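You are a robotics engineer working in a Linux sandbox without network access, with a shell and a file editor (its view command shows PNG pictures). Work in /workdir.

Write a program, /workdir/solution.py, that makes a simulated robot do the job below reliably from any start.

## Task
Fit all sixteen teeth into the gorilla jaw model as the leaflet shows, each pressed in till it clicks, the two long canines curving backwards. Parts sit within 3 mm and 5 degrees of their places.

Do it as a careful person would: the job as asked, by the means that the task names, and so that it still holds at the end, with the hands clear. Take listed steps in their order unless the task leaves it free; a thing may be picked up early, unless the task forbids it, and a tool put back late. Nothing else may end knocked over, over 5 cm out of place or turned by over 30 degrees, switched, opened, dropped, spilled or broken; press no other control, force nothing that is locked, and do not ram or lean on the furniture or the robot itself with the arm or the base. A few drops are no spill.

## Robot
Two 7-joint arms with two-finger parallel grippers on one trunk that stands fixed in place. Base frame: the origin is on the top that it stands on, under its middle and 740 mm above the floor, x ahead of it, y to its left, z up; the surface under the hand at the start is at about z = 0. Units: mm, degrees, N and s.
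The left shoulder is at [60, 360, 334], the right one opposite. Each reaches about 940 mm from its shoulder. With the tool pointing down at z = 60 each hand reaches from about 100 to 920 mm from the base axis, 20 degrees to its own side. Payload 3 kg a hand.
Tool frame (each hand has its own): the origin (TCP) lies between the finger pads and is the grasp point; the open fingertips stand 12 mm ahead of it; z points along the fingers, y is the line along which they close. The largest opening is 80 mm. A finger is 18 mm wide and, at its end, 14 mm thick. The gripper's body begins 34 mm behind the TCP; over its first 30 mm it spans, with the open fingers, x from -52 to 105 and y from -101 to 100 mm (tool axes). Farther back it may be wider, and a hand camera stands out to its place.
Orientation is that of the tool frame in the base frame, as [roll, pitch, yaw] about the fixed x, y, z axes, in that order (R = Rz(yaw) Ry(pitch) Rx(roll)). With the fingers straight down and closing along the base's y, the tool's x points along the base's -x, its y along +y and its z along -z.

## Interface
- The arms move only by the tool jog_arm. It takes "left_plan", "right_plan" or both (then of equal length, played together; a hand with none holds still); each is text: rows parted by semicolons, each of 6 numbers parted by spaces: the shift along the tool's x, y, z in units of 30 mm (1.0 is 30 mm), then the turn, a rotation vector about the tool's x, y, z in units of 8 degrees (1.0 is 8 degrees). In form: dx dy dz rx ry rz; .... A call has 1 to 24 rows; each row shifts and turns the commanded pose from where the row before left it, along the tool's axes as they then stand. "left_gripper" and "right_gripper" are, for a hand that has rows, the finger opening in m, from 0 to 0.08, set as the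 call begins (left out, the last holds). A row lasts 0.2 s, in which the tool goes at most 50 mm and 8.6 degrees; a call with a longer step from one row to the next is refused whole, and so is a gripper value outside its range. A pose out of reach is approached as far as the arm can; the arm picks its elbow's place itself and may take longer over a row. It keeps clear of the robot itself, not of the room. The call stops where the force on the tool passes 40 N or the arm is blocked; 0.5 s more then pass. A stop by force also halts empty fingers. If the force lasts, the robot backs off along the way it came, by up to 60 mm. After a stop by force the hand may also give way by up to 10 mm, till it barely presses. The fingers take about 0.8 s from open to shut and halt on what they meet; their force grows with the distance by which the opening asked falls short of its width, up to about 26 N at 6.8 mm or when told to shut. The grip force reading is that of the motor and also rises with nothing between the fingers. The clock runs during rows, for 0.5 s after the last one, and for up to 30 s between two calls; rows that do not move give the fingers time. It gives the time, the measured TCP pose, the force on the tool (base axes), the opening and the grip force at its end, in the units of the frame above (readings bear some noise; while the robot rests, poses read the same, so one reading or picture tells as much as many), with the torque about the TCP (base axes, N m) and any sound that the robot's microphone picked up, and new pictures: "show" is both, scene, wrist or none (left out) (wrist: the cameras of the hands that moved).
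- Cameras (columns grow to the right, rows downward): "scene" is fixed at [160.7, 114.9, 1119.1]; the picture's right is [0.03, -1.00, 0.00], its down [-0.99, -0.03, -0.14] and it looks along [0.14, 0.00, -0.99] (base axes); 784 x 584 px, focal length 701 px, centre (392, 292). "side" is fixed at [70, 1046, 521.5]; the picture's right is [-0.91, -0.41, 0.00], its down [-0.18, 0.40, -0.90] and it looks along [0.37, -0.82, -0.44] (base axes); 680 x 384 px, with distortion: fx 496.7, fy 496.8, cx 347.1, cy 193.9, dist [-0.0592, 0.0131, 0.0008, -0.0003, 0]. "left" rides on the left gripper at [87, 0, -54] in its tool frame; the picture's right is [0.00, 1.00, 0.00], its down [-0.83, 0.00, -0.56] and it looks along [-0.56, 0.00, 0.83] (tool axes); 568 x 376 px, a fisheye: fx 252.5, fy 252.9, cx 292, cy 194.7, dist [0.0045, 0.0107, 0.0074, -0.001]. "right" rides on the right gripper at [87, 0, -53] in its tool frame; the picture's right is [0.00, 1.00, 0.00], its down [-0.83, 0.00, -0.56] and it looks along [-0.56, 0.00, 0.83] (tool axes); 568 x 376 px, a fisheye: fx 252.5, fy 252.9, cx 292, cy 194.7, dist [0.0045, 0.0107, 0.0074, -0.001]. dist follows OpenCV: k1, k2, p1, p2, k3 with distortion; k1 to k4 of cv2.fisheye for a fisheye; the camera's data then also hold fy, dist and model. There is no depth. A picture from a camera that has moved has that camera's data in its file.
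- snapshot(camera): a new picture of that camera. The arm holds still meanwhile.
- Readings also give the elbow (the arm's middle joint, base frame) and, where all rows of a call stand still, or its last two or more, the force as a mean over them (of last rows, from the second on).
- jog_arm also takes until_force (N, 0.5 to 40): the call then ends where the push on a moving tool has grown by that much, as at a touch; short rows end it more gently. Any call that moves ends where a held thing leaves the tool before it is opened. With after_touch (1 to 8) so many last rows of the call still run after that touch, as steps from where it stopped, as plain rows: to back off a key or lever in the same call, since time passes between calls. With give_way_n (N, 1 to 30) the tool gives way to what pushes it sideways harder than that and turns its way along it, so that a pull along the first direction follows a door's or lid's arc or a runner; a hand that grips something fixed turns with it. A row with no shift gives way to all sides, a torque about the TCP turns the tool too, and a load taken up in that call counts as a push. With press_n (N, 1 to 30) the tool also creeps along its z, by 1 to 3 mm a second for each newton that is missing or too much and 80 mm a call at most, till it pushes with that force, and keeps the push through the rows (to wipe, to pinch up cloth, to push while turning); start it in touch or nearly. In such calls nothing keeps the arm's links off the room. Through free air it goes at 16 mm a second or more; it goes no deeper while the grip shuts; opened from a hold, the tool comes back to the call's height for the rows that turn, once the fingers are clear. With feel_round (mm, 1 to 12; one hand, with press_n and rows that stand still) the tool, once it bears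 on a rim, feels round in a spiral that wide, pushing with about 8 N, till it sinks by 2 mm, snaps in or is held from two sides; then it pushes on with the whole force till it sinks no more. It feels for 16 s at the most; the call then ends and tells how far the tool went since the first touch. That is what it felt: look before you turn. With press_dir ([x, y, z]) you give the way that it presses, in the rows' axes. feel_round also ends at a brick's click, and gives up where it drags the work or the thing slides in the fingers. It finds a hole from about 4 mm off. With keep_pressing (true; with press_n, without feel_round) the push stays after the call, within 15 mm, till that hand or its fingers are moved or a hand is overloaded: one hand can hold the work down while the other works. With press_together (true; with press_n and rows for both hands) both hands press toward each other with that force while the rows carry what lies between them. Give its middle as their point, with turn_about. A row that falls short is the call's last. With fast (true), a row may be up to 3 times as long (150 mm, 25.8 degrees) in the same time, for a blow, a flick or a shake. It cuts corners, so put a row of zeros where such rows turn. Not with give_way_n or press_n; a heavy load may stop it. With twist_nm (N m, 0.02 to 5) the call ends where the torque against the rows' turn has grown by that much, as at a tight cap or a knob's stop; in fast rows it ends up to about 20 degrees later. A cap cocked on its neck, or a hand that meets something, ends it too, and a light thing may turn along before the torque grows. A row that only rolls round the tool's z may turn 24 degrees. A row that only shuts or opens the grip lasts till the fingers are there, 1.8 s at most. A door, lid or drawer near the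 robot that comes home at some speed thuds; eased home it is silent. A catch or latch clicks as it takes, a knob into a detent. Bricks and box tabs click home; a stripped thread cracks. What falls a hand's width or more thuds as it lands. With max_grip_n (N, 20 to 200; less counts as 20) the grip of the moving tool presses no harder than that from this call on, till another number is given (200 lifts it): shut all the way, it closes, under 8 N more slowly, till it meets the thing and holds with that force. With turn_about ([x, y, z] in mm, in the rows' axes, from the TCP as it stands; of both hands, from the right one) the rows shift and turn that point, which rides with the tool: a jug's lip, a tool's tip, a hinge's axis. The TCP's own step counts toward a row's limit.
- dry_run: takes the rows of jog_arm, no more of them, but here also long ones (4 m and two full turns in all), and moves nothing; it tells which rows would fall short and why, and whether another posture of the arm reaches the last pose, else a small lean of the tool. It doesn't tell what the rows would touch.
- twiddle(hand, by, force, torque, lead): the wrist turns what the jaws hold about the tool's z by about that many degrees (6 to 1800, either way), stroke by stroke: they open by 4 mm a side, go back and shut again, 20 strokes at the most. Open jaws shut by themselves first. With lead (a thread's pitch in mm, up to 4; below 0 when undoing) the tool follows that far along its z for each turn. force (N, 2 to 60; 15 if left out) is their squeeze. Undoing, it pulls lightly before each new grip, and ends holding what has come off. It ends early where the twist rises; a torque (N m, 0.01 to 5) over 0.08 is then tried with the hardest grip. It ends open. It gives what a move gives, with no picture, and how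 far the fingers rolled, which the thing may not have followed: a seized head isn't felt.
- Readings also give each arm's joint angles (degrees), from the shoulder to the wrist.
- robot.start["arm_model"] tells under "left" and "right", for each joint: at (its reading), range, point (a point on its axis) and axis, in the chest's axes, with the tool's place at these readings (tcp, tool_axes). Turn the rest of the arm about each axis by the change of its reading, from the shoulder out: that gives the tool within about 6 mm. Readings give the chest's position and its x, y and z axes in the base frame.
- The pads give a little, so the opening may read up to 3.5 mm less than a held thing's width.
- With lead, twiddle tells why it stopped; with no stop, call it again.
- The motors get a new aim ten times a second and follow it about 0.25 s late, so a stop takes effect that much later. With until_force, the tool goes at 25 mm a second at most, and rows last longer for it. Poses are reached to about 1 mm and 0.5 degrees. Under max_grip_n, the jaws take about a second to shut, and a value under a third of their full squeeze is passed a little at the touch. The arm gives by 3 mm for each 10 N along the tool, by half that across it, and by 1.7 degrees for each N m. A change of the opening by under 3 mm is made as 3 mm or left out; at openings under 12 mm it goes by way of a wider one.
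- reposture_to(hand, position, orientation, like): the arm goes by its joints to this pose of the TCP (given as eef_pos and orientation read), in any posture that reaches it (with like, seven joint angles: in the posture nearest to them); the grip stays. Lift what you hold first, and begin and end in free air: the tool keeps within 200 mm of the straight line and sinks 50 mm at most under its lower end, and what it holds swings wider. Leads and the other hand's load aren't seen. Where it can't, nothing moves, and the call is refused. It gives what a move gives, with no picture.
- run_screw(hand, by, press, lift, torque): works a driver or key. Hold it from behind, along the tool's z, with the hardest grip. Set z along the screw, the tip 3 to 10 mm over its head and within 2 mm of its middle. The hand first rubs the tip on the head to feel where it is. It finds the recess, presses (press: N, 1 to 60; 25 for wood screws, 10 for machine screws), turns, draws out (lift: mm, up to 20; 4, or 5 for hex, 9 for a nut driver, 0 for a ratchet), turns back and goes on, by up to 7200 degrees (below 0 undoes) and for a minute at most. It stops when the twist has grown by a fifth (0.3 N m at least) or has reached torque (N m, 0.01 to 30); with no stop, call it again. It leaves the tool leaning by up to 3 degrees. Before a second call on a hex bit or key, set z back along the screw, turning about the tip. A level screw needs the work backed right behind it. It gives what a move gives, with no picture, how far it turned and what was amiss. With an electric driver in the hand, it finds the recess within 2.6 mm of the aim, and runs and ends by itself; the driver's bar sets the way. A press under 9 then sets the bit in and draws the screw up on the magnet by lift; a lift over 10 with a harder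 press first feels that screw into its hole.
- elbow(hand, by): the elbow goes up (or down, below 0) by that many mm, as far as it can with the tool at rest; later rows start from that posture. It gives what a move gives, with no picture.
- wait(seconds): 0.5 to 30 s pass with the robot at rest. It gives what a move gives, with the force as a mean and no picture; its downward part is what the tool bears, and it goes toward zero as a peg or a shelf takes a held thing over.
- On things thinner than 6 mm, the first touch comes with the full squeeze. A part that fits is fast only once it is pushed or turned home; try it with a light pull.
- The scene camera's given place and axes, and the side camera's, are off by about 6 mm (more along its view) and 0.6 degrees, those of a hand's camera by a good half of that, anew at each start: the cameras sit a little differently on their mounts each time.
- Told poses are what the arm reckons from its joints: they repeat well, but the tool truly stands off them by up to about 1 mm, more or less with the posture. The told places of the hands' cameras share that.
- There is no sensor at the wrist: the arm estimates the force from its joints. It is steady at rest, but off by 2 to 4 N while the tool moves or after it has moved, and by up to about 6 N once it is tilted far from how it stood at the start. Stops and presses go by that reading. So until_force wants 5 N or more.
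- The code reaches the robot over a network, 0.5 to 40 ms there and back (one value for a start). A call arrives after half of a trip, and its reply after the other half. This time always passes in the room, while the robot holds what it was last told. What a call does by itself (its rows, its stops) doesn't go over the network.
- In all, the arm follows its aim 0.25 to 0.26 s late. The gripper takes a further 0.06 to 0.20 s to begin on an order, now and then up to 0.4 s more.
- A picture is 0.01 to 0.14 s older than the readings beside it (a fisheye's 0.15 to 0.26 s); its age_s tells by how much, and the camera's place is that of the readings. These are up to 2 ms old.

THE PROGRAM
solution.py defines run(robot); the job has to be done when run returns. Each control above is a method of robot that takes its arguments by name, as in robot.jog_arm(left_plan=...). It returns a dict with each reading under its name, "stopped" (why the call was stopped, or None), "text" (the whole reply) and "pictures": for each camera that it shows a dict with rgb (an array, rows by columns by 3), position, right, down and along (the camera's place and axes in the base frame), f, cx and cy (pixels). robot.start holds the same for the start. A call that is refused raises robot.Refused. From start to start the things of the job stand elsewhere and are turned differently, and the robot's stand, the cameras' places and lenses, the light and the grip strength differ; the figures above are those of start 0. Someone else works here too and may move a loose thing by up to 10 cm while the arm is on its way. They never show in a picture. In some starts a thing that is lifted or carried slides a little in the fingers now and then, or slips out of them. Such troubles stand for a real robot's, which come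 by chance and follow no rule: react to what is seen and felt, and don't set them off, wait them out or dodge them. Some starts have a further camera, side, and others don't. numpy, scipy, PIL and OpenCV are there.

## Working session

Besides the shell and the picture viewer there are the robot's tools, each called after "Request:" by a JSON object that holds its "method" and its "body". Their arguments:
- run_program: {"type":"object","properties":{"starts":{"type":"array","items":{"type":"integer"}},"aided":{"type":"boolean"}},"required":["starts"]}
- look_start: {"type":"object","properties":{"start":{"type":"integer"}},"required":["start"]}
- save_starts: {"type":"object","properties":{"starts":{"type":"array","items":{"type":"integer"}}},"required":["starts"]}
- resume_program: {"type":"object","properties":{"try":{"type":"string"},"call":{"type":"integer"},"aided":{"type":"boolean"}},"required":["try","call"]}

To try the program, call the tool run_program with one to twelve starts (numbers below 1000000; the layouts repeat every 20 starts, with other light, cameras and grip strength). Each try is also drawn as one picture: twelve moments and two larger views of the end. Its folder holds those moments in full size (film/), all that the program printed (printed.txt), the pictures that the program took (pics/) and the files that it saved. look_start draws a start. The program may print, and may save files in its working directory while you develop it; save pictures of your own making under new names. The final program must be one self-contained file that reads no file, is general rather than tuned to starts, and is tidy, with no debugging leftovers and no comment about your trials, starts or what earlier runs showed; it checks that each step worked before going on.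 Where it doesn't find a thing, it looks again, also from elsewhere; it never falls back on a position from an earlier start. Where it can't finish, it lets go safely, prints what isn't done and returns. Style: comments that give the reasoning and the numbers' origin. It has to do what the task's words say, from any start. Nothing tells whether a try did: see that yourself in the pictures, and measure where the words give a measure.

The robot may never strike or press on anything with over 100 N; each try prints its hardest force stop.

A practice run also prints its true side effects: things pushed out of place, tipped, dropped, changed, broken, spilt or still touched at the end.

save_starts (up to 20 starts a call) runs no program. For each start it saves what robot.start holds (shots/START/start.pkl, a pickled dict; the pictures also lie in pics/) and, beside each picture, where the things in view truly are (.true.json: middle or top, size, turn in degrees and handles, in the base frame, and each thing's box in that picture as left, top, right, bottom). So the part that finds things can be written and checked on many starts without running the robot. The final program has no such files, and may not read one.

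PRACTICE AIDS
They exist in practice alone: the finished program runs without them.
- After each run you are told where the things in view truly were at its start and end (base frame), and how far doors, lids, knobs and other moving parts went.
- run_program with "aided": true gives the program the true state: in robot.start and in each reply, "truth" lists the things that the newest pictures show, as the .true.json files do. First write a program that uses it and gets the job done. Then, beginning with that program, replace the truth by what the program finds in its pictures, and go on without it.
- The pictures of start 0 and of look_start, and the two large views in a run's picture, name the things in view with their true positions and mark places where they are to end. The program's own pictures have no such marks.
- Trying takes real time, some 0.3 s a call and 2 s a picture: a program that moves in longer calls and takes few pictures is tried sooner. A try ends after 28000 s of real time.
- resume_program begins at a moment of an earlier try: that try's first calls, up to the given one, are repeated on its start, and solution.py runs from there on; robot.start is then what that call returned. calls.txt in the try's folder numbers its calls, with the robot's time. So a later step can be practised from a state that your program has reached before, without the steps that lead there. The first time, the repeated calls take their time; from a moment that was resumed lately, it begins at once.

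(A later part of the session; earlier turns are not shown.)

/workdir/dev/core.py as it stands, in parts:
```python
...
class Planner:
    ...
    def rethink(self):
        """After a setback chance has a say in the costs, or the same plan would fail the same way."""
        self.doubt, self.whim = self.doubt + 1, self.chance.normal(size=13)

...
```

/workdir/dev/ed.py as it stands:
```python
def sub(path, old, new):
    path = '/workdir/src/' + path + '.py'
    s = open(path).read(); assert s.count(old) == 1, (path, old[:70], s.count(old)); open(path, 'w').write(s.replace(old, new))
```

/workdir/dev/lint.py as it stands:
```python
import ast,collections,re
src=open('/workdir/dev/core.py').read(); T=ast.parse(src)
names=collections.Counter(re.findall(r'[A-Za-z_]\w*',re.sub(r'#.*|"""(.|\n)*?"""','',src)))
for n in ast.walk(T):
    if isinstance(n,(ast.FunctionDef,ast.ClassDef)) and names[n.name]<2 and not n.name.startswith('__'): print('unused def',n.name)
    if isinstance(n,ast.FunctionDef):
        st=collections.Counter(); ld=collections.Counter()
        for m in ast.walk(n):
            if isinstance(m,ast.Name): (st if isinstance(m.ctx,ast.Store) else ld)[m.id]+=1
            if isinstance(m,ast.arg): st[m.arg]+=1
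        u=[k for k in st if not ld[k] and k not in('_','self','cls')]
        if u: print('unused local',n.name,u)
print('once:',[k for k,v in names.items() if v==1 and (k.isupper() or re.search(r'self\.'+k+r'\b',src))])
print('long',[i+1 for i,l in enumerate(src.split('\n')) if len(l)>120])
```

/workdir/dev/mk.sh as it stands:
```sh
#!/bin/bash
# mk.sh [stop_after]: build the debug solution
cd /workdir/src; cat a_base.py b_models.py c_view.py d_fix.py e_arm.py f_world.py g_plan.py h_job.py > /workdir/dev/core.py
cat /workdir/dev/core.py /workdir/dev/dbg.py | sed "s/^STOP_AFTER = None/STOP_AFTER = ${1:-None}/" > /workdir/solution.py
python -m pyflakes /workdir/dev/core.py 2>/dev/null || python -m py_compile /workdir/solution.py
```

Request:
{"method": "run_program", "body": {"starts": [143,121,122,125,114,117,118,120]}}

```text
start 143: the program ran to its end; ended at 1875 s after 974 calls; force stops 0; side effects: none; picture: runs/038_start143/film.png
truly, at the start (base frame, mm): gorilla jaw model middle [379.0, 145.0, 47.0], turned -82.0 degrees; molar tooth middle [310.0, 297.0, 11.0], turned -34.0 degrees; incisor tooth middle [457.0, 533.0, 7.0], turned -95.0 degrees; canine tooth middle [344.0, 437.0, 11.0], turned 120.0 degrees; premolar tooth middle [482.0, 348.0, 10.0], turned -171.0 degrees; molar tooth middle [518.0, 401.0, 12.0], turned 10.0 degrees; incisor tooth middle [323.0, 383.0, 7.0], turned -75.0 degrees; molar tooth middle [486.0, 428.0, 12.0], turned -88.0 degrees; premolar tooth middle [435.0, 520.0, 10.0], turned 30.0 degrees; molar tooth middle [381.0, -253.0, 11.0], turned -152.0 degrees; premolar tooth middle [528.0, 0.0, 10.0], turned 74.0 degrees; incisor tooth middle [478.0, -198.0, 7.0], turned 106.0 degrees; molar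 tooth middle [477.0, -32.0, 11.0], turned -171.0 degrees; premolar tooth middle [328.0, -275.0, 10.0], turned 96.0 degrees; canine tooth middle [304.0, -166.0, 11.0], turned -50.0 degrees; molar tooth middle [490.0, -96.0, 11.0], turned -82.0 degrees
truly, at the end (base frame, mm): gorilla jaw model middle [380.0, 145.0, 47.0], turned -82.0 degrees; molar tooth middle [408.0, 99.0, 52.0], turned -82.0 degrees; incisor tooth middle [288.0, 105.0, 55.0], turned -81.0 degrees; canine tooth middle [290.0, 182.0, 63.0], turned -82.0 degrees; premolar tooth middle [329.0, 87.0, 53.0], turned -84.0 degrees; molar tooth middle [424.0, 202.0, 52.0], turned -82.0 degrees; incisor tooth middle [280.0, 158.0, 55.0], turned -81.0 degrees; molar tooth middle [378.0, 94.0, 52.0], turned -82.0 degrees; premolar tooth middle [315.0, 186.0, 53.0], turned -82.0 degrees; molar tooth middle [394.0, 198.0, 52.0], turned -82.0 degrees; premolar tooth middle [337.0, 190.0, 53.0], turned -82.0 degrees; incisor tooth middle [281.0, 140.0, 55.0], turned 98.0 degrees; molar tooth middle [438.0, 103.0, 52.0], turned 98.0 degrees; premolar tooth middle [352.0, 91.0, 53.0], turned 98.0 degrees; canine tooth middle [304.0, 85.0, 63.0], turned -81.0 degrees; molar tooth middle [364.0, 193.0, 52.0], turned -82.0 degrees
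Beginning anew: the tooth slipped out.
Beginning anew: from close by, there is no room to take the incisor.
Beginning anew: the tooth slipped out.
Beginning anew: from close by, there is no room to take the incisor.
Beginning anew: from close by, there is no room to take the incisor.
All sixteen teeth have clicked home.
calls 974 pics 110 fitted 16 cpu 358 MB 347

start 121: the program ran to its end; ended at 1578 s after 870 calls; force stops 0; side effects: none; picture: runs/038_start121/film.png
truly, at the start (base frame, mm): gorilla jaw model middle [294.0, -56.0, 47.0], turned -103.0 degrees; molar tooth middle [308.0, 107.0, 12.0], turned -118.0 degrees; incisor tooth middle [471.0, -181.0, 9.0], turned 32.0 degrees; canine tooth middle [509.0, -9.0, 11.0], turned 118.0 degrees; premolar tooth middle [418.0, 337.0, 10.0], turned -105.0 degrees; molar tooth middle [484.0, 168.0, 12.0], turned -45.0 degrees; incisor tooth middle [325.0, 352.0, 9.0], turned -7.0 degrees; molar tooth middle [297.0, 314.0, 12.0], turned 100.0 degrees; premolar tooth middle [486.0, 40.0, 10.0], turned 160.0 degrees; molar tooth middle [442.0, -448.0, 11.0], turned 61.0 degrees; premolar tooth middle [479.0, -307.0, 10.0], turned -89.0 degrees; incisor tooth middle [533.0, -300.0, 7.0], turned 4.0 degrees; molar tooth middle [298.0, -257.0, 11.0], turned 64.0 degrees; premolar tooth middle [331.0, -378.0, 10.0], turned -80.0 degrees; canine tooth middle [558.0, -464.0, 11.0], turned -142.0 degrees; molar tooth middle [342.0, -451.0, 11.0], turned -161.0 degrees
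truly, at the end (base frame, mm): gorilla jaw model middle [294.0, -56.0, 47.0], turned -103.0 degrees; molar tooth middle [303.0, -110.0, 52.0], turned -105.0 degrees; incisor tooth middle [205.0, -8.0, 55.0], turned 76.0 degrees; canine tooth middle [223.0, 11.0, 63.0], turned -104.0 degrees; premolar tooth middle [248.0, 6.0, 53.0], turned 77.0 degrees; molar tooth middle [273.0, -103.0, 52.0], turned -104.0 degrees; incisor tooth middle [195.0, -42.0, 55.0], turned -102.0 degrees; molar tooth middle [355.0, -19.0, 52.0], turned 77.0 degrees; premolar tooth middle [270.0, 1.0, 53.0], turned -104.0 degrees; molar tooth middle [332.0, -117.0, 52.0], turned 77.0 degrees; premolar tooth middle [247.0, -97.0, 53.0], turned -104.0 degrees; incisor tooth middle [193.0, -60.0, 55.0], turned 77.0 degrees; molar tooth middle [296.0, -5.0, 52.0], turned -104.0 degrees; premolar tooth middle [225.0, -92.0, 53.0], turned -106.0 degrees; canine tooth middle [201.0, -85.0, 63.0], turned -102.0 degrees; molar tooth middle [326.0, -12.0, 52.0], turned -104.0 degrees
Beginning anew: the tooth slipped out.
Beginning anew: from close by, there is no room to take the incisor.
All sixteen teeth have clicked home.
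calls 870 pics 96 fitted 16 cpu 244 MB 347

start 122: the program ran to its end; ended at 1637 s after 892 calls; force stops 0; side effects: none; picture: runs/038_start122/film.png
truly, at the start (base frame, mm): gorilla jaw model middle [423.0, -10.0, 47.0], turned -90.0 degrees; molar tooth middle [474.0, 247.0, 11.0], turned 92.0 degrees; incisor tooth middle [321.0, 139.0, 9.0], turned -105.0 degrees; canine tooth middle [482.0, 437.0, 11.0], turned 171.0 degrees; premolar tooth middle [295.0, 266.0, 10.0], turned 76.0 degrees; molar tooth middle [494.0, 308.0, 12.0], turned -122.0 degrees; incisor tooth middle [467.0, 180.0, 7.0], turned 129.0 degrees; molar tooth middle [440.0, 136.0, 13.0], turned 109.0 degrees; premolar tooth middle [290.0, 127.0, 10.0], turned 64.0 degrees; molar tooth middle [291.0, -272.0, 11.0], turned -5.0 degrees; premolar tooth middle [310.0, -178.0, 10.0], turned -121.0 degrees; incisor tooth middle [329.0, -363.0, 7.0], turned 17.0 degrees; molar tooth middle [520.0, -305.0, 11.0], turned 98.0 degrees; premolar tooth middle [436.0, -405.0, 10.0], turned 162.0 degrees; canine tooth middle [532.0, -197.0, 11.0], turned -111.0 degrees; molar tooth middle [497.0, -269.0, 11.0], turned -101.0 degrees
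truly, at the end (base frame, mm): gorilla jaw model middle [423.0, -10.0, 47.0], turned -90.0 degrees; molar tooth middle [445.0, 40.0, 52.0], turned 90.0 degrees; incisor tooth middle [326.0, 17.0, 55.0], turned -91.0 degrees; canine tooth middle [339.0, 39.0, 63.0], turned -91.0 degrees; premolar tooth middle [388.0, 40.0, 53.0], turned -90.0 degrees; molar tooth middle [414.0, 40.0, 52.0], turned 90.0 degrees; incisor tooth middle [326.0, -37.0, 55.0], turned 90.0 degrees; molar tooth middle [414.0, -60.0, 52.0], turned 90.0 degrees; premolar tooth middle [365.0, 40.0, 53.0], turned -89.0 degrees; molar tooth middle [445.0, -60.0, 52.0], turned 90.0 degrees; premolar tooth middle [365.0, -60.0, 53.0], turned -90.0 degrees; incisor tooth middle [324.0, -1.0, 55.0], turned -89.0 degrees; molar tooth middle [475.0, 40.0, 52.0], turned -90.0 degrees; premolar tooth middle [388.0, -60.0, 53.0], turned -90.0 degrees; canine tooth middle [339.0, -59.0, 63.0], turned -89.0 degrees; molar tooth middle [475.0, -60.0, 52.0], turned -90.0 degrees
Beginning anew: from close by, there is no room to take the incisor.
Beginning anew: the hand met something on its way down to the incisor.
All sixteen teeth have clicked home.
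calls 892 pics 97 fitted 16 cpu 277 MB 350

start 125: the program ran to its end; ended at 1543 s after 862 calls; force stops 0; side effects: none; picture: runs/038_start125/film.png
truly, at the start (base frame, mm): gorilla jaw model middle [432.0, 121.0, 47.0], turned 94.0 degrees; molar tooth middle [374.0, 328.0, 28.0], turned -6.0 degrees; incisor tooth middle [330.0, 374.0, 7.0], turned 39.0 degrees; canine tooth middle [462.0, 269.0, 11.0], turned 127.0 degrees; premolar tooth middle [365.0, 265.0, 10.0], turned 127.0 degrees; molar tooth middle [519.0, 432.0, 12.0], turned -3.0 degrees; incisor tooth middle [329.0, 529.0, 9.0], turned -57.0 degrees; molar tooth middle [294.0, 323.0, 12.0], turned -163.0 degrees; premolar tooth middle [405.0, 518.0, 10.0], turned -146.0 degrees; molar tooth middle [338.0, -263.0, 11.0], turned 154.0 degrees; premolar tooth middle [337.0, -16.0, 10.0], turned -87.0 degrees; incisor tooth middle [284.0, -100.0, 7.0], turned 134.0 degrees; molar tooth middle [333.0, -206.0, 11.0], turned -93.0 degrees; premolar tooth middle [515.0, -245.0, 10.0], turned 155.0 degrees; canine tooth middle [434.0, -87.0, 39.0], turned 1.0 degrees; molar tooth middle [514.0, -150.0, 11.0], turned -106.0 degrees
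truly, at the end (base frame, mm): gorilla jaw model middle [432.0, 121.0, 47.0], turned 94.0 degrees; molar tooth middle [384.0, 67.0, 52.0], turned 93.0 degrees; incisor tooth middle [527.0, 154.0, 55.0], turned -86.0 degrees; canine tooth middle [512.0, 175.0, 63.0], turned 92.0 degrees; premolar tooth middle [494.0, 75.0, 53.0], turned 94.0 degrees; molar tooth middle [414.0, 69.0, 52.0], turned -85.0 degrees; incisor tooth middle [530.0, 136.0, 55.0], turned -87.0 degrees; molar tooth middle [445.0, 71.0, 52.0], turned -86.0 degrees; premolar tooth middle [487.0, 175.0, 53.0], turned 94.0 degrees; molar tooth middle [377.0, 167.0, 52.0], turned 93.0 degrees; premolar tooth middle [464.0, 173.0, 53.0], turned 95.0 degrees; incisor tooth middle [531.0, 119.0, 55.0], turned 94.0 degrees; molar tooth middle [407.0, 169.0, 52.0], turned 94.0 degrees; premolar tooth middle [471.0, 73.0, 53.0], turned 94.0 degrees; canine tooth middle [519.0, 78.0, 63.0], turned 93.0 degrees; molar tooth middle [438.0, 171.0, 52.0], turned 94.0 degrees
Beginning anew: the tooth slipped out.
All sixteen teeth have clicked home.
calls 862 pics 93 fitted 16 cpu 228 MB 348

start 114: the program ran to its end; ended at 2036 s after 1102 calls; force stops 0; side effects: none; picture: runs/038_start114/film.png
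truly, at the start (base frame, mm): gorilla jaw model middle [376.0, -60.0, 47.0], turned -91.0 degrees; molar tooth middle [458.0, 146.0, 11.0], turned -87.0 degrees; incisor tooth middle [241.0, 256.0, 9.0], turned 14.0 degrees; canine tooth middle [464.0, 274.0, 11.0], turned -104.0 degrees; premolar tooth middle [254.0, 71.0, 10.0], turned -83.0 degrees; molar tooth middle [295.0, 196.0, 11.0], turned 59.0 degrees; incisor tooth middle [213.0, 226.0, 9.0], turned -45.0 degrees; molar tooth middle [431.0, 362.0, 12.0], turned 33.0 degrees; premolar tooth middle [471.0, 331.0, 10.0], turned -71.0 degrees; molar tooth middle [416.0, -199.0, 11.0], turned -51.0 degrees; premolar tooth middle [350.0, -443.0, 10.0], turned -94.0 degrees; incisor tooth middle [349.0, -491.0, 7.0], turned 81.0 degrees; molar tooth middle [233.0, -313.0, 11.0], turned -124.0 degrees; premolar tooth middle [230.0, -248.0, 10.0], turned 116.0 degrees; canine tooth middle [477.0, -392.0, 11.0], turned -38.0 degrees; molar tooth middle [479.0, -320.0, 11.0], turned -82.0 degrees
truly, at the end (base frame, mm): gorilla jaw model middle [376.0, -60.0, 47.0], turned -90.0 degrees; molar tooth middle [398.0, -11.0, 52.0], turned -91.0 degrees; incisor tooth middle [277.0, -68.0, 55.0], turned -90.0 degrees; canine tooth middle [292.0, -109.0, 63.0], turned -91.0 degrees; premolar tooth middle [341.0, -10.0, 53.0], turned -90.0 degrees; molar tooth middle [366.0, -110.0, 52.0], turned -90.0 degrees; incisor tooth middle [277.0, -51.0, 55.0], turned -91.0 degrees; molar tooth middle [428.0, -11.0, 52.0], turned -91.0 degrees; premolar tooth middle [340.0, -110.0, 53.0], turned -90.0 degrees; molar tooth middle [427.0, -111.0, 52.0], turned -90.0 degrees; premolar tooth middle [317.0, -110.0, 53.0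], turned -92.0 degrees; incisor tooth middle [279.0, -33.0, 55.0], turned 90.0 degrees; molar tooth middle [367.0, -10.0, 52.0], turned -91.0 degrees; premolar tooth middle [318.0, -10.0, 53.0], turned -91.0 degrees; canine tooth middle [292.0, -11.0, 63.0], turned -91.0 degrees; molar tooth middle [397.0, -111.0, 52.0], turned 88.0 degrees
Beginning anew: the tooth slipped out.
Beginning anew: the molar isn't where it was.
Beginning anew: the tooth slipped out.
Beginning anew: the molar isn't where it was.
Beginning anew: the tooth slipped out.
Beginning anew: the tooth slipped out.
All sixteen teeth have clicked home.
calls 1102 pics 123 fitted 16 cpu 339 MB 347

start 117: the program ran to its end; ended at 1798 s after 959 calls; force stops 0; side effects: none; picture: runs/038_start117/film.png
truly, at the start (base frame, mm): gorilla jaw model middle [407.0, -4.0, 47.0], turned -92.0 degrees; molar tooth middle [312.0, 168.0, 11.0], turned 52.0 degrees; incisor tooth middle [295.0, 293.0, 9.0], turned -96.0 degrees; canine tooth middle [379.0, 371.0, 11.0], turned -144.0 degrees; premolar tooth middle [499.0, 200.0, 10.0], turned -152.0 degrees; molar tooth middle [377.0, 399.0, 12.0], turned -101.0 degrees; incisor tooth middle [380.0, 114.0, 9.0], turned 29.0 degrees; molar tooth middle [345.0, 358.0, 12.0], turned 26.0 degrees; premolar tooth middle [482.0, 267.0, 10.0], turned 4.0 degrees; molar tooth middle [501.0, -302.0, 11.0], turned -41.0 degrees; premolar tooth middle [329.0, -403.0, 10.0], turned 66.0 degrees; incisor tooth middle [327.0, -290.0, 7.0], turned -123.0 degrees; molar tooth middle [252.0, -149.0, 11.0], turned 156.0 degrees; premolar tooth middle [522.0, -211.0, 10.0], turned 123.0 degrees; canine tooth middle [253.0, -199.0, 11.0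], turned 120.0 degrees; molar tooth middle [480.0, -134.0, 11.0], turned -5.0 degrees
truly, at the end (base frame, mm): gorilla jaw model middle [407.0, -4.0, 47.0], turned -92.0 degrees; molar tooth middle [460.0, 44.0, 52.0], turned -92.0 degrees; incisor tooth middle [307.0, -10.0, 55.0], turned -90.0 degrees; canine tooth middle [321.0, -51.0, 63.0], turned -93.0 degrees; premolar tooth middle [369.0, -53.0, 53.0], turned -91.0 degrees; molar tooth middle [457.0, -56.0, 52.0], turned 88.0 degrees; incisor tooth middle [311.0, 26.0, 55.0], turned -93.0 degrees; molar tooth middle [426.0, -55.0, 52.0], turned 88.0 degrees; premolar tooth middle [347.0, -52.0, 53.0], turned -92.0 degrees; molar tooth middle [399.0, 46.0, 52.0], turned -92.0 degrees; premolar tooth middle [373.0, 47.0, 53.0], turned -93.0 degrees; incisor tooth middle [309.0, -28.0, 55.0], turned 89.0 degrees; molar tooth middle [430.0, 45.0, 52.0], turned -93.0 degrees; premolar tooth middle [350.0, 48.0, 53.0], turned -92.0 degrees; canine tooth middle [324.0, 47.0, 63.0], turned -92.0 degrees; molar tooth middle [396.0, -54.0, 52.0], turned 88.0 degrees
Beginning anew: from close by, there is no room to take the molar.
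Beginning anew: the incisor isn't where it was.
All sixteen teeth have clicked home.
calls 958 pics 106 fitted 16 cpu 335 MB 348

start 118: the program ran to its end; ended at 1736 s after 955 calls; force stops 0; side effects: none; picture: runs/038_start118/film.png
truly, at the start (base frame, mm): gorilla jaw model middle [373.0, 40.0, 47.0], turned -90.0 degrees; molar tooth middle [340.0, 464.0, 11.0], turned 0.0 degrees; incisor tooth middle [440.0, 271.0, 9.0], turned 24.0 degrees; canine tooth middle [505.0, 384.0, 11.0], turned 66.0 degrees; premolar tooth middle [290.0, 277.0, 10.0], turned -178.0 degrees; molar tooth middle [433.0, 221.0, 12.0], turned 44.0 degrees; incisor tooth middle [440.0, 193.0, 9.0], turned -54.0 degrees; molar tooth middle [316.0, 416.0, 12.0], turned 136.0 degrees; premolar tooth middle [255.0, 195.0, 10.0], turned -107.0 degrees; molar tooth middle [485.0, -245.0, 11.0], turned -126.0 degrees; premolar tooth middle [418.0, -384.0, 10.0], turned -153.0 degrees; incisor tooth middle [273.0, -88.0, 7.0], turned -16.0 degrees; molar tooth middle [270.0, -326.0, 11.0], turned 104.0 degrees; premolar tooth middle [439.0, -308.0, 10.0], turned -58.0 degrees; canine tooth middle [463.0, -107.0, 11.0], turned -14.0 degrees; molar tooth middle [227.0, -144.0, 11.0], turned 117.0 degrees
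truly, at the end (base frame, mm): gorilla jaw model middle [373.0, 40.0, 47.0], turned -90.0 degrees; molar tooth middle [364.0, -10.0, 52.0], turned 90.0 degrees; incisor tooth middle [276.0, 13.0, 55.0], turned -90.0 degrees; canine tooth middle [289.0, -9.0, 63.0], turned -90.0 degrees; premolar tooth middle [315.0, -10.0, 53.0], turned 90.0 degrees; molar tooth middle [364.0, 90.0, 52.0], turned 90.0 degrees; incisor tooth middle [274.0, 49.0, 55.0], turned -91.0 degrees; molar tooth middle [425.0, -10.0, 52.0], turned 89.0 degrees; premolar tooth middle [315.0, 90.0, 53.0], turned 91.0 degrees; molar tooth middle [425.0, 90.0, 52.0], turned -91.0 degrees; premolar tooth middle [337.0, 90.0, 53.0], turned 90.0 degrees; incisor tooth middle [274.0, 31.0, 55.0], turned 89.0 degrees; molar tooth middle [394.0, 90.0, 52.0], turned -90.0 degrees; premolar tooth middle [337.0, -10.0, 53.0], turned 89.0 degrees; canine tooth middle [289.0, 89.0, 63.0], turned -91.0 degrees; molar tooth middle [394.0, -10.0, 52.0], turned 90.0 degrees
Beginning anew: from close by, there is no room to take the premolar.
All sixteen teeth have clicked home.
calls 955 pics 98 fitted 16 cpu 263 MB 344

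start 120: the program ran to its end; ended at 1920 s after 1011 calls; force stops 1, the hardest at 40 N; side effects: none; picture: runs/038_start120/film.png
truly, at the start (base frame, mm): gorilla jaw model middle [262.0, 138.0, 47.0], turned 99.0 degrees; molar tooth middle [322.0, 343.0, 11.0], turned 59.0 degrees; incisor tooth middle [472.0, 367.0, 7.0], turned 156.0 degrees; canine tooth middle [468.0, 590.0, 11.0], turned 41.0 degrees; premolar tooth middle [475.0, 393.0, 10.0], turned 3.0 degrees; molar tooth middle [302.0, 430.0, 12.0], turned 6.0 degrees; incisor tooth middle [530.0, 376.0, 9.0], turned 90.0 degrees; molar tooth middle [339.0, 498.0, 12.0], turned -173.0 degrees; premolar tooth middle [511.0, 265.0, 10.0], turned 136.0 degrees; molar tooth middle [335.0, -188.0, 11.0], turned -134.0 degrees; premolar tooth middle [277.0, -150.0, 10.0], turned 123.0 degrees; incisor tooth middle [319.0, -27.0, 7.0], turned 150.0 degrees; molar tooth middle [524.0, -125.0, 11.0], turned -16.0 degrees; premolar tooth middle [515.0, -202.0, 10.0], turned -57.0 degrees; canine tooth middle [455.0, 91.0, 11.0], turned 175.0 degrees; molar tooth middle [533.0, 44.0, 11.0], turned 162.0 degrees
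truly, at the end (base frame, mm): gorilla jaw model middle [262.0, 138.0, 47.0], turned 99.0 degrees; molar tooth middle [219.0, 81.0, 52.0], turned 99.0 degrees; incisor tooth middle [359.0, 162.0, 55.0], turned -81.0 degrees; canine tooth middle [353.0, 103.0, 63.0], turned 98.0 degrees; premolar tooth middle [312.0, 197.0, 53.0], turned -82.0 degrees; molar tooth middle [249.0, 85.0, 52.0], turned 99.0 degrees; incisor tooth middle [362.0, 127.0, 55.0], turned -81.0 degrees; molar tooth middle [233.0, 184.0, 52.0], turned 99.0 degrees; premolar tooth middle [290.0, 193.0, 53.0], turned -81.0 degrees; molar tooth middle [279.0, 90.0, 52.0], turned 99.0 degrees; premolar tooth middle [327.0, 98.0, 53.0], turned -82.0 degrees; incisor tooth middle [361.0, 145.0, 55.0], turned 99.0 degrees; molar tooth middle [263.0, 189.0, 52.0], turned 98.0 degrees; premolar tooth middle [305.0, 94.0, 53.0], turned -81.0 degrees; canine tooth middle [337.0, 200.0, 63.0], turned 98.0 degrees; molar tooth middle [203.0, 180.0, 52.0], turned 98.0 degrees
Beginning anew: from close by, there is no room to take the molar.
Beginning anew: the premolar didn't come along.
Beginning anew: the premolar didn't come along.
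Beginning anew: from close by, there is no room to take the incisor.
All sixteen teeth have clicked home.
calls 1011 pics 108 fitted 16 cpu 349 MB 345
```

```bash
cd /workdir; for d in runs/038_*; do echo -n "$d "; grep '^== fit' $d/log.txt | awk '{printf substr($3,1,1)}'; echo -n "  setbacks: "; grep -c '^PRINT Beg' $d/log.txt; done; grep -h "thud" runs/03[78]_*/log.txt | wc -l; grep -n -B8 -A4 "passed its limit" runs/038_start120/log.txt | cut -c1-190; python dev/lint.py; cp dev/core.py solution.py; python -m py_compile solution.py && wc solution.py; grep -n -i "open(\|pickle\|truth\|debug\|start [0-9]\|trial\|earlier run\|TODO" solution.py
```

```text
runs/038_start114 mmmmmmmmmppppiiiicc  setbacks: 7
runs/038_start117 mmmmmmppppiiiicc  setbacks: 2
runs/038_start118 mmmmmmppppiiiicc  setbacks: 1
runs/038_start120 mmmmmmppppiiiicc  setbacks: 4
runs/038_start121 mmmmmmppppiiiicc  setbacks: 2
runs/038_start122 mmmmmmppppiiiicc  setbacks: 2
runs/038_start125 mmmmmmppppiiiicc  setbacks: 1
runs/038_start143 mmmmmmppppiiiicc  setbacks: 5
8
314-   [571] jog_arm left p=[473.4 387.3  81.2] F=[ 0.7 -0.2 -0.3] gap=80.0 heard=None stop=None
315-   [572] pic 62 left
316-  refresh Rack True [-1.  -2.9  0.2] -0.04
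317-   [573] jog_arm left p=[473.4 387.3  81.3] F=[ 0.7 -0.5 -0.3] gap=0.0 heard=None stop=None
318-   [574] jog_arm left p=[472.4 384.7  81.2] F=[0.9 0.8 0.6] gap=0.0 heard=None stop=None
319-   [575] jog_arm left p=[473.1 384.   34. ] F=[0.  0.  1.9] gap=0.0 heard=None stop=stopped in row 2 (left hand): the force on the tool changed by as much as was asked; the commanded pos
320-   [576] jog_arm left p=[472.9 384.4  34.1] F=[-1.  -2.3  7.2] gap=0.0 heard=None stop=None
321-   [577] jog_arm left p=[473.  384.4  34.1] F=[-4.2 -5.3 14.5] gap=0.0 heard=None stop=None
322:   [578] jog_arm left p=[472.6 383.9  34.2] F=[-0.4  0.3  1.8] gap=4.4 heard=None stop=stopped in row 2 (left hand): the force on the tool passed its limit at 40 N (the readings are from
323-   [579] jog_arm left p=[472.1 383.8  63.6] F=[ 0.  -1.   0.4] gap=0.0 heard=None stop=None
324-   [580] jog_arm left p=[472.3 383.4 145. ] F=[ 0.2 -0.1  0.2] gap=0.0 heard=None stop=None
325-   [581] reposture_to left p=[379.8 619.8 330.7] F=[1.3 0.5 0.4] gap=0.0 heard=None stop=None
326-   [582] reposture_to right p=[ 481.9 -251.9  262.8] F=[-2.6  1.2  0.4] gap=30.4 heard=None stop=None
once: ['INTER_LINEAR', 'MORPH_OPEN', 'DIST_L2', 'TM_CCORR']
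long []
  2086  15014 113244 solution.py
```

```bash
cd /workdir && grep -n "#" solution.py | sed 's/^\([0-9]*\):.*# /\1 /' | cut -c1-130 | grep -v -- "-----" | head -220
```

```text
32 fingers down, hand camera on the robot's side
87 All sizes in this section are the parts' own, measured with the hand cameras.
89 the leaflet's steps 2 to 5
126 Half a turn about z changes nothing, save on the bent canine.
128 The skin at about 3 mm, for keeping clear of it.
162 height of what it lies on
163 how good the picture was that gave this pose; about 1 from 25 cm
228 its holes are this much wider than the sockets, each side
238 gums
240 rami
241 Back to front, and the incisors from one end: then one side of each socket is still free.
250 Colours as log(R/G), log(B/G) and log brightness, each less the mat's own: that
251 takes out the light and the camera's cast. Mean and spread of each material.
259 in shade, lit by the mat
272 the 8 quiets the grain of dark pixels
279 greenish and lit
293 long-tailed
328 the hand's own solids, where it is in the picture
329 What a pixel says for (above 0) or against each label of a drawn tooth. Another tooth
330 colour counts little against it, for blur mixes them, and so does a rack, which may hide it.
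367 the image circle's rim, and the hand's body, which curves up in the corners
391 the gate only picks the step; its place is the strength's own peak
479 hue counts more: shadows change only the grey
485 A true border has the piece's colour 2 px inside and something else 2 px outside.
502 neighbouring points err alike: four count as one
510 only its place on the floor and its heading are open
511 the play of a tooth in its hole
512 with only its root's tip in it
513 with one end on something else
514 pixels per mm under which the kinds can't be told apart
519 drawings of 41 cells of 2 mm hold a canine; they slide 6 cells each way
556 A few unlike ones: no more than three of a kind, and none that only differs by a step in heading.
570 ivory on ivory
589 Begin at the thickest patch of ivory; even an incisor on its side is 10 mm wide.
606 these may make sense now
704 a near edge borders on its own side wall and hardly shows
736 out of the picture, or a tooth stands in it
738 the lit rim makes them look smaller
752 Unknowns: x, y, z and yaw of each fixture, the mount, and for each view the arm's
753 error of about half a mm. The mount's spread is the stated one; a fixture's height is
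754 known, but the arm's idea of it is not.
772 the three points of a side err alike
785 The hand as boxes in the tool frame, mirrored in y: x from, x to, y from, y to,
786 z from, z to, and the berth that each keeps. The sizes are the robot's stated
787 ones, with the outline that its cameras show of it. The fingers' y is counted
788 from the pad's face.
792 body
793 block opposite the camera
794 camera, in two steps
796 its stalk
797 button pad and cable
798 last link
800 Balls round the wrist, the forearm and the elbow: how far from the wrist to the elbow, how far
801 to the inner side, where the forearm bends round the wrist's motor, and the radius with its berth.
805 from the TCP back to the wrist's middle
806 TCP height for going about: a held root then clears the rami (94) and the canines
832 below 0 inside a box
853 folded further back, the hand comes near its own forearm
861 its camera's told place, in the tool frame
862 how the camera truly sits, see View
863 the mat's colour in the camera's first picture; later ones may not show it
864 the stop at which it shut on a tooth, till it opens again
865 how many the microphone has picked up during this arm's moves
866 places of the wrist to which the robot wouldn't go
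867 how many of the last moves in a row were such
902 the arms mirror each other
919 The spare joint is spent on easing the strain, save in the last steps.
925 The robot's own moves want a few degrees to spare in each joint.
985 a second of still rows, for the fingers
993 an incisor, the thinnest, reads 14
998 The camera is fast to the tool, whereas its told place strays from the tool's with the posture.
1020 too near the robot itself; led by rows, the arm swings its elbow aside
1037 The scene camera's round foot, the plate on that and the rod, which leans back; then the
1038 arms' bases, with the berth that the robot itself keeps round them (dry_run tells it).
1042 along the far edge, from its face
1050 loose ones, lying or standing
1051 x, y, z and radius of what may be a tooth but wasn't made out
1052 sockets whose tooth has clicked
1053 from where to where in y the mat has been seen
1054 the wall is no nearer than the back of the leaflet's stand
1146 it should show and doesn't: it has been moved
1149 this picture can't better it
1159 A hole that a tooth hid from the start is of that tooth's kind.
1166 a grip is aimed from a picture taken this much higher: over all loose teeth
1167 the arm gives by 3 mm for each 10 N, so this much past a touch makes about 7 N
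1168 beside the racks and out of the scene camera's view
1201 each finger opens by this much
1202 the tooth as it is, or is to be, at rest there
1205 it is let go this much higher
1206 the stroke that drags it from there,
1207 with the fingers this much lower than where they first touch it
1209 joint angles at the height of travel above it
1254 9 mm ahead of the TCP; a corner dips
1261 taken by its point, a canine spins out of the fingers
1262 leaning helps at the ends of the reach
1269 the pads and 3 to 4 mm round them
1272 Both contacts have to lie well within the pads and face each other; rubber holds a slope of 0.5.
1278 Taken endwise by less than its whole length, a molar is a wedge and pops out.
1295 The root's taper lets the tooth lean too, which spares the hand as much.
1301 Centre the part of the root that is just inside the rim.
1314 any further, and the camera meets the table
1317 else it would fall back
1318 at about 80 they lie best
1333 from the top to the fingertips' lower edge
1334 That edge can sink till the tooth meets their end or their face, or till they near the floor.
1341 A stroke that passes over 10 mm from the tooth's middle only spins it, or misses it.
1347 flat on its top; drawn across its length, it rolls and falls behind
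1350 not lengthwise: it may tip up and wedge under a leaning finger
1361 the tips 3 mm off the floor
1372 how many setbacks there have been in a row
1373 by how much the berths are cut
1374 of shut_in, which takes a second
1375 the stops from which teeth have been dragged
1376 grips on the way down to which the hand met something
1377 for each arm, the other one at rest, as obstacles
1382 Its shoulder is a drum 260 mm long, on the second joint's axis.
1395 A fingertip's corner fits between the points that stand for a fixture.
1415 The stop itself, the place from which it is looked at, and the one where travel ends.
1423 Where the robot has balked twice, it is asked again only when there is no other way.
1475 else it looks the same, and costs the same
1490 the hand is about twice that wide
1499 A tooth that falls may roll 200 mm, so the table's ends and the arms' bases are shunned.
1511 not just as it lies
1520 else anywhere, to plan on from there
1558 What has been tried from here before hasn't helped.
1579 Leaning the shoulder back and folding the elbow draws the hand up and in.
1581 Out of a twisted posture, some joints have to turn before the others.
1592 N; the force reading is off by up to 6 N with nothing touched
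1597 In the fingers' shade a crown may look black, and its sides can't be told from the pads.
1609 A picture tells little of depth and pitch, so the grip is believed as long as the outline agrees with it.
1614 taken by two corners, it rolls till its sides lie on the pads
1637 teeth that even a search of the whole table didn't turn up
1638 where a tooth was last seen before it went missing
1648 straight out of its place first, as far as that goes
1670 Where they have no room for that, the hand stays higher up, or else further back.
1674 a picture is up to 0.26 s old
1691 over the leaflet, which is 260 mm high, and aside
1698 Begun at the end nearer the camera's post, the incisors leave the hand room to lean away from that.
1712 teeth may lie at its foot, where every mm counts
1724 the scene camera errs alike for all that it shows
1731 From over its corners, for a rack hides the teeth that lie against it.
1745 from very near, 3 mm make over 10 pixels
1750 too little of it is in view to tell
1792 a place that can't be looked at is left out
1819 a close look makes things surer
1823 else the last picture has to do
1864 With its tip 25 mm over the rim, the root doesn't hide the hole from the camera.
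1889 the TCP's height at which the tip is level with it
1920 The arm is a spring of 3 mm for each 10 N, so steps of 2 mm raise the push by 7 N each.
1921 A socket takes up to 25 N, and the reading may be 6 N off.
1927 take the push off before the fingers let go
1947 it has met the tooth early: set the push to what was meant
1953 it may have pushed its neighbours: the next picture fits them anew
1974 a stop may have halted the empty fingers
2000 First those that have fallen across the sockets, or that the fitted ones would shut in.
2010 on its cusps or its blade
2011 A tooth in a tight place is moved to a clearing; failing that, one that may be in its way.
2012 in the way of a hand that lies nearly flat, or just of the fingers
2024 A tooth that keeps failing waits till all else has been tried; so does a move with hardly any berth.
2040 being moved out of another's way doesn't count against it
2055 nothing can be done as things seem: look afresh
2075 what had to be left out may be within reach once the other teeth are out of its way
```

```bash
cd /workdir && python - <<'E'
import sys; sys.path.insert(0,'/workdir/dev')
from ed import sub
sub('h_job', """                    if searches == 3:
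                        return
""", """                    if searches == 3:
                        break
""")
sub('h_job', """                print(f"Beginning anew: {setback}.")
                self.planner.rethink()
""", """                print(f"Beginning anew: {setback}.")
                self.planner.rethink()
        print(f"Not every {kind} could be fitted; going on with the other teeth.")
""")
sub('h_job', """.mean() < .25:
                world.fitted.remove(socket)
""", """.mean() < .25:
                print(f"Beginning anew: the {socket.kind} that clicked isn't in its socket.")
                world.fitted.remove(socket)
""")
E
python dev/lint.py; bash dev/mk.sh; cp dev/core.py solution.py; python -m py_compile solution.py; tail -52 solution.py; md5sum solution.py
```

```text
once: ['INTER_LINEAR', 'MORPH_OPEN', 'DIST_L2', 'TM_CCORR']
long []
        return False

    def fit_all(self, kind):
        searches = 0
        for tooth in self.world.teeth:  # being moved out of another's way doesn't count against it
            tooth.failures = 0
        for _ in range(60):
            try:
                self.let_go()
                if not self.world.open_sockets(kind):
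                    self.inspect()
                    if not self.world.open_sockets(kind):
                        return
                self.seek(120. * searches)
                if not self.advance(kind):
                    searches += 1
                    if searches == 3:
                        break
                    self.lost[kind] = 0
                    for tooth in self.world.teeth:  # nothing can be done as things seem: look afresh
                        tooth.trust *= tooth.kind != kind
            except Setback as setback:
                print(f"Beginning anew: {setback}.")
                self.planner.rethink()
        print(f"Not every {kind} could be fitted; going on with the other teeth.")

    def persist(self, step):
        """Try a step up to three times."""
        for _ in range(3):
            try:
                step()
                return True
            except Setback as setback:
                print(f"Trying again: {setback}.")
        return False

    def run(self):
        if not self.persist(self.survey):
            print("Not done: the jaw and the racks weren't found, so no tooth is fitted.")
            return
        for kind in 2 * ORDER:  # what had to be left out may be within reach once the other teeth are out of its way
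            if self.world.open_sockets(kind):
                self.fit_all(kind)
        self.persist(self.let_go)
        for arm in self.arms:
            self.persist(partial(self.travel, arm.rest))
        undone = [socket.kind for socket in self.world.jaw.holes if socket not in self.world.fitted]
        print(f"Not done: {', '.join(undone)}." if undone else "All sixteen teeth have clicked home.")


def run(robot):
    Job(robot).run()
722f36febbe6e69e510d5a7764295f56  solution.py
```

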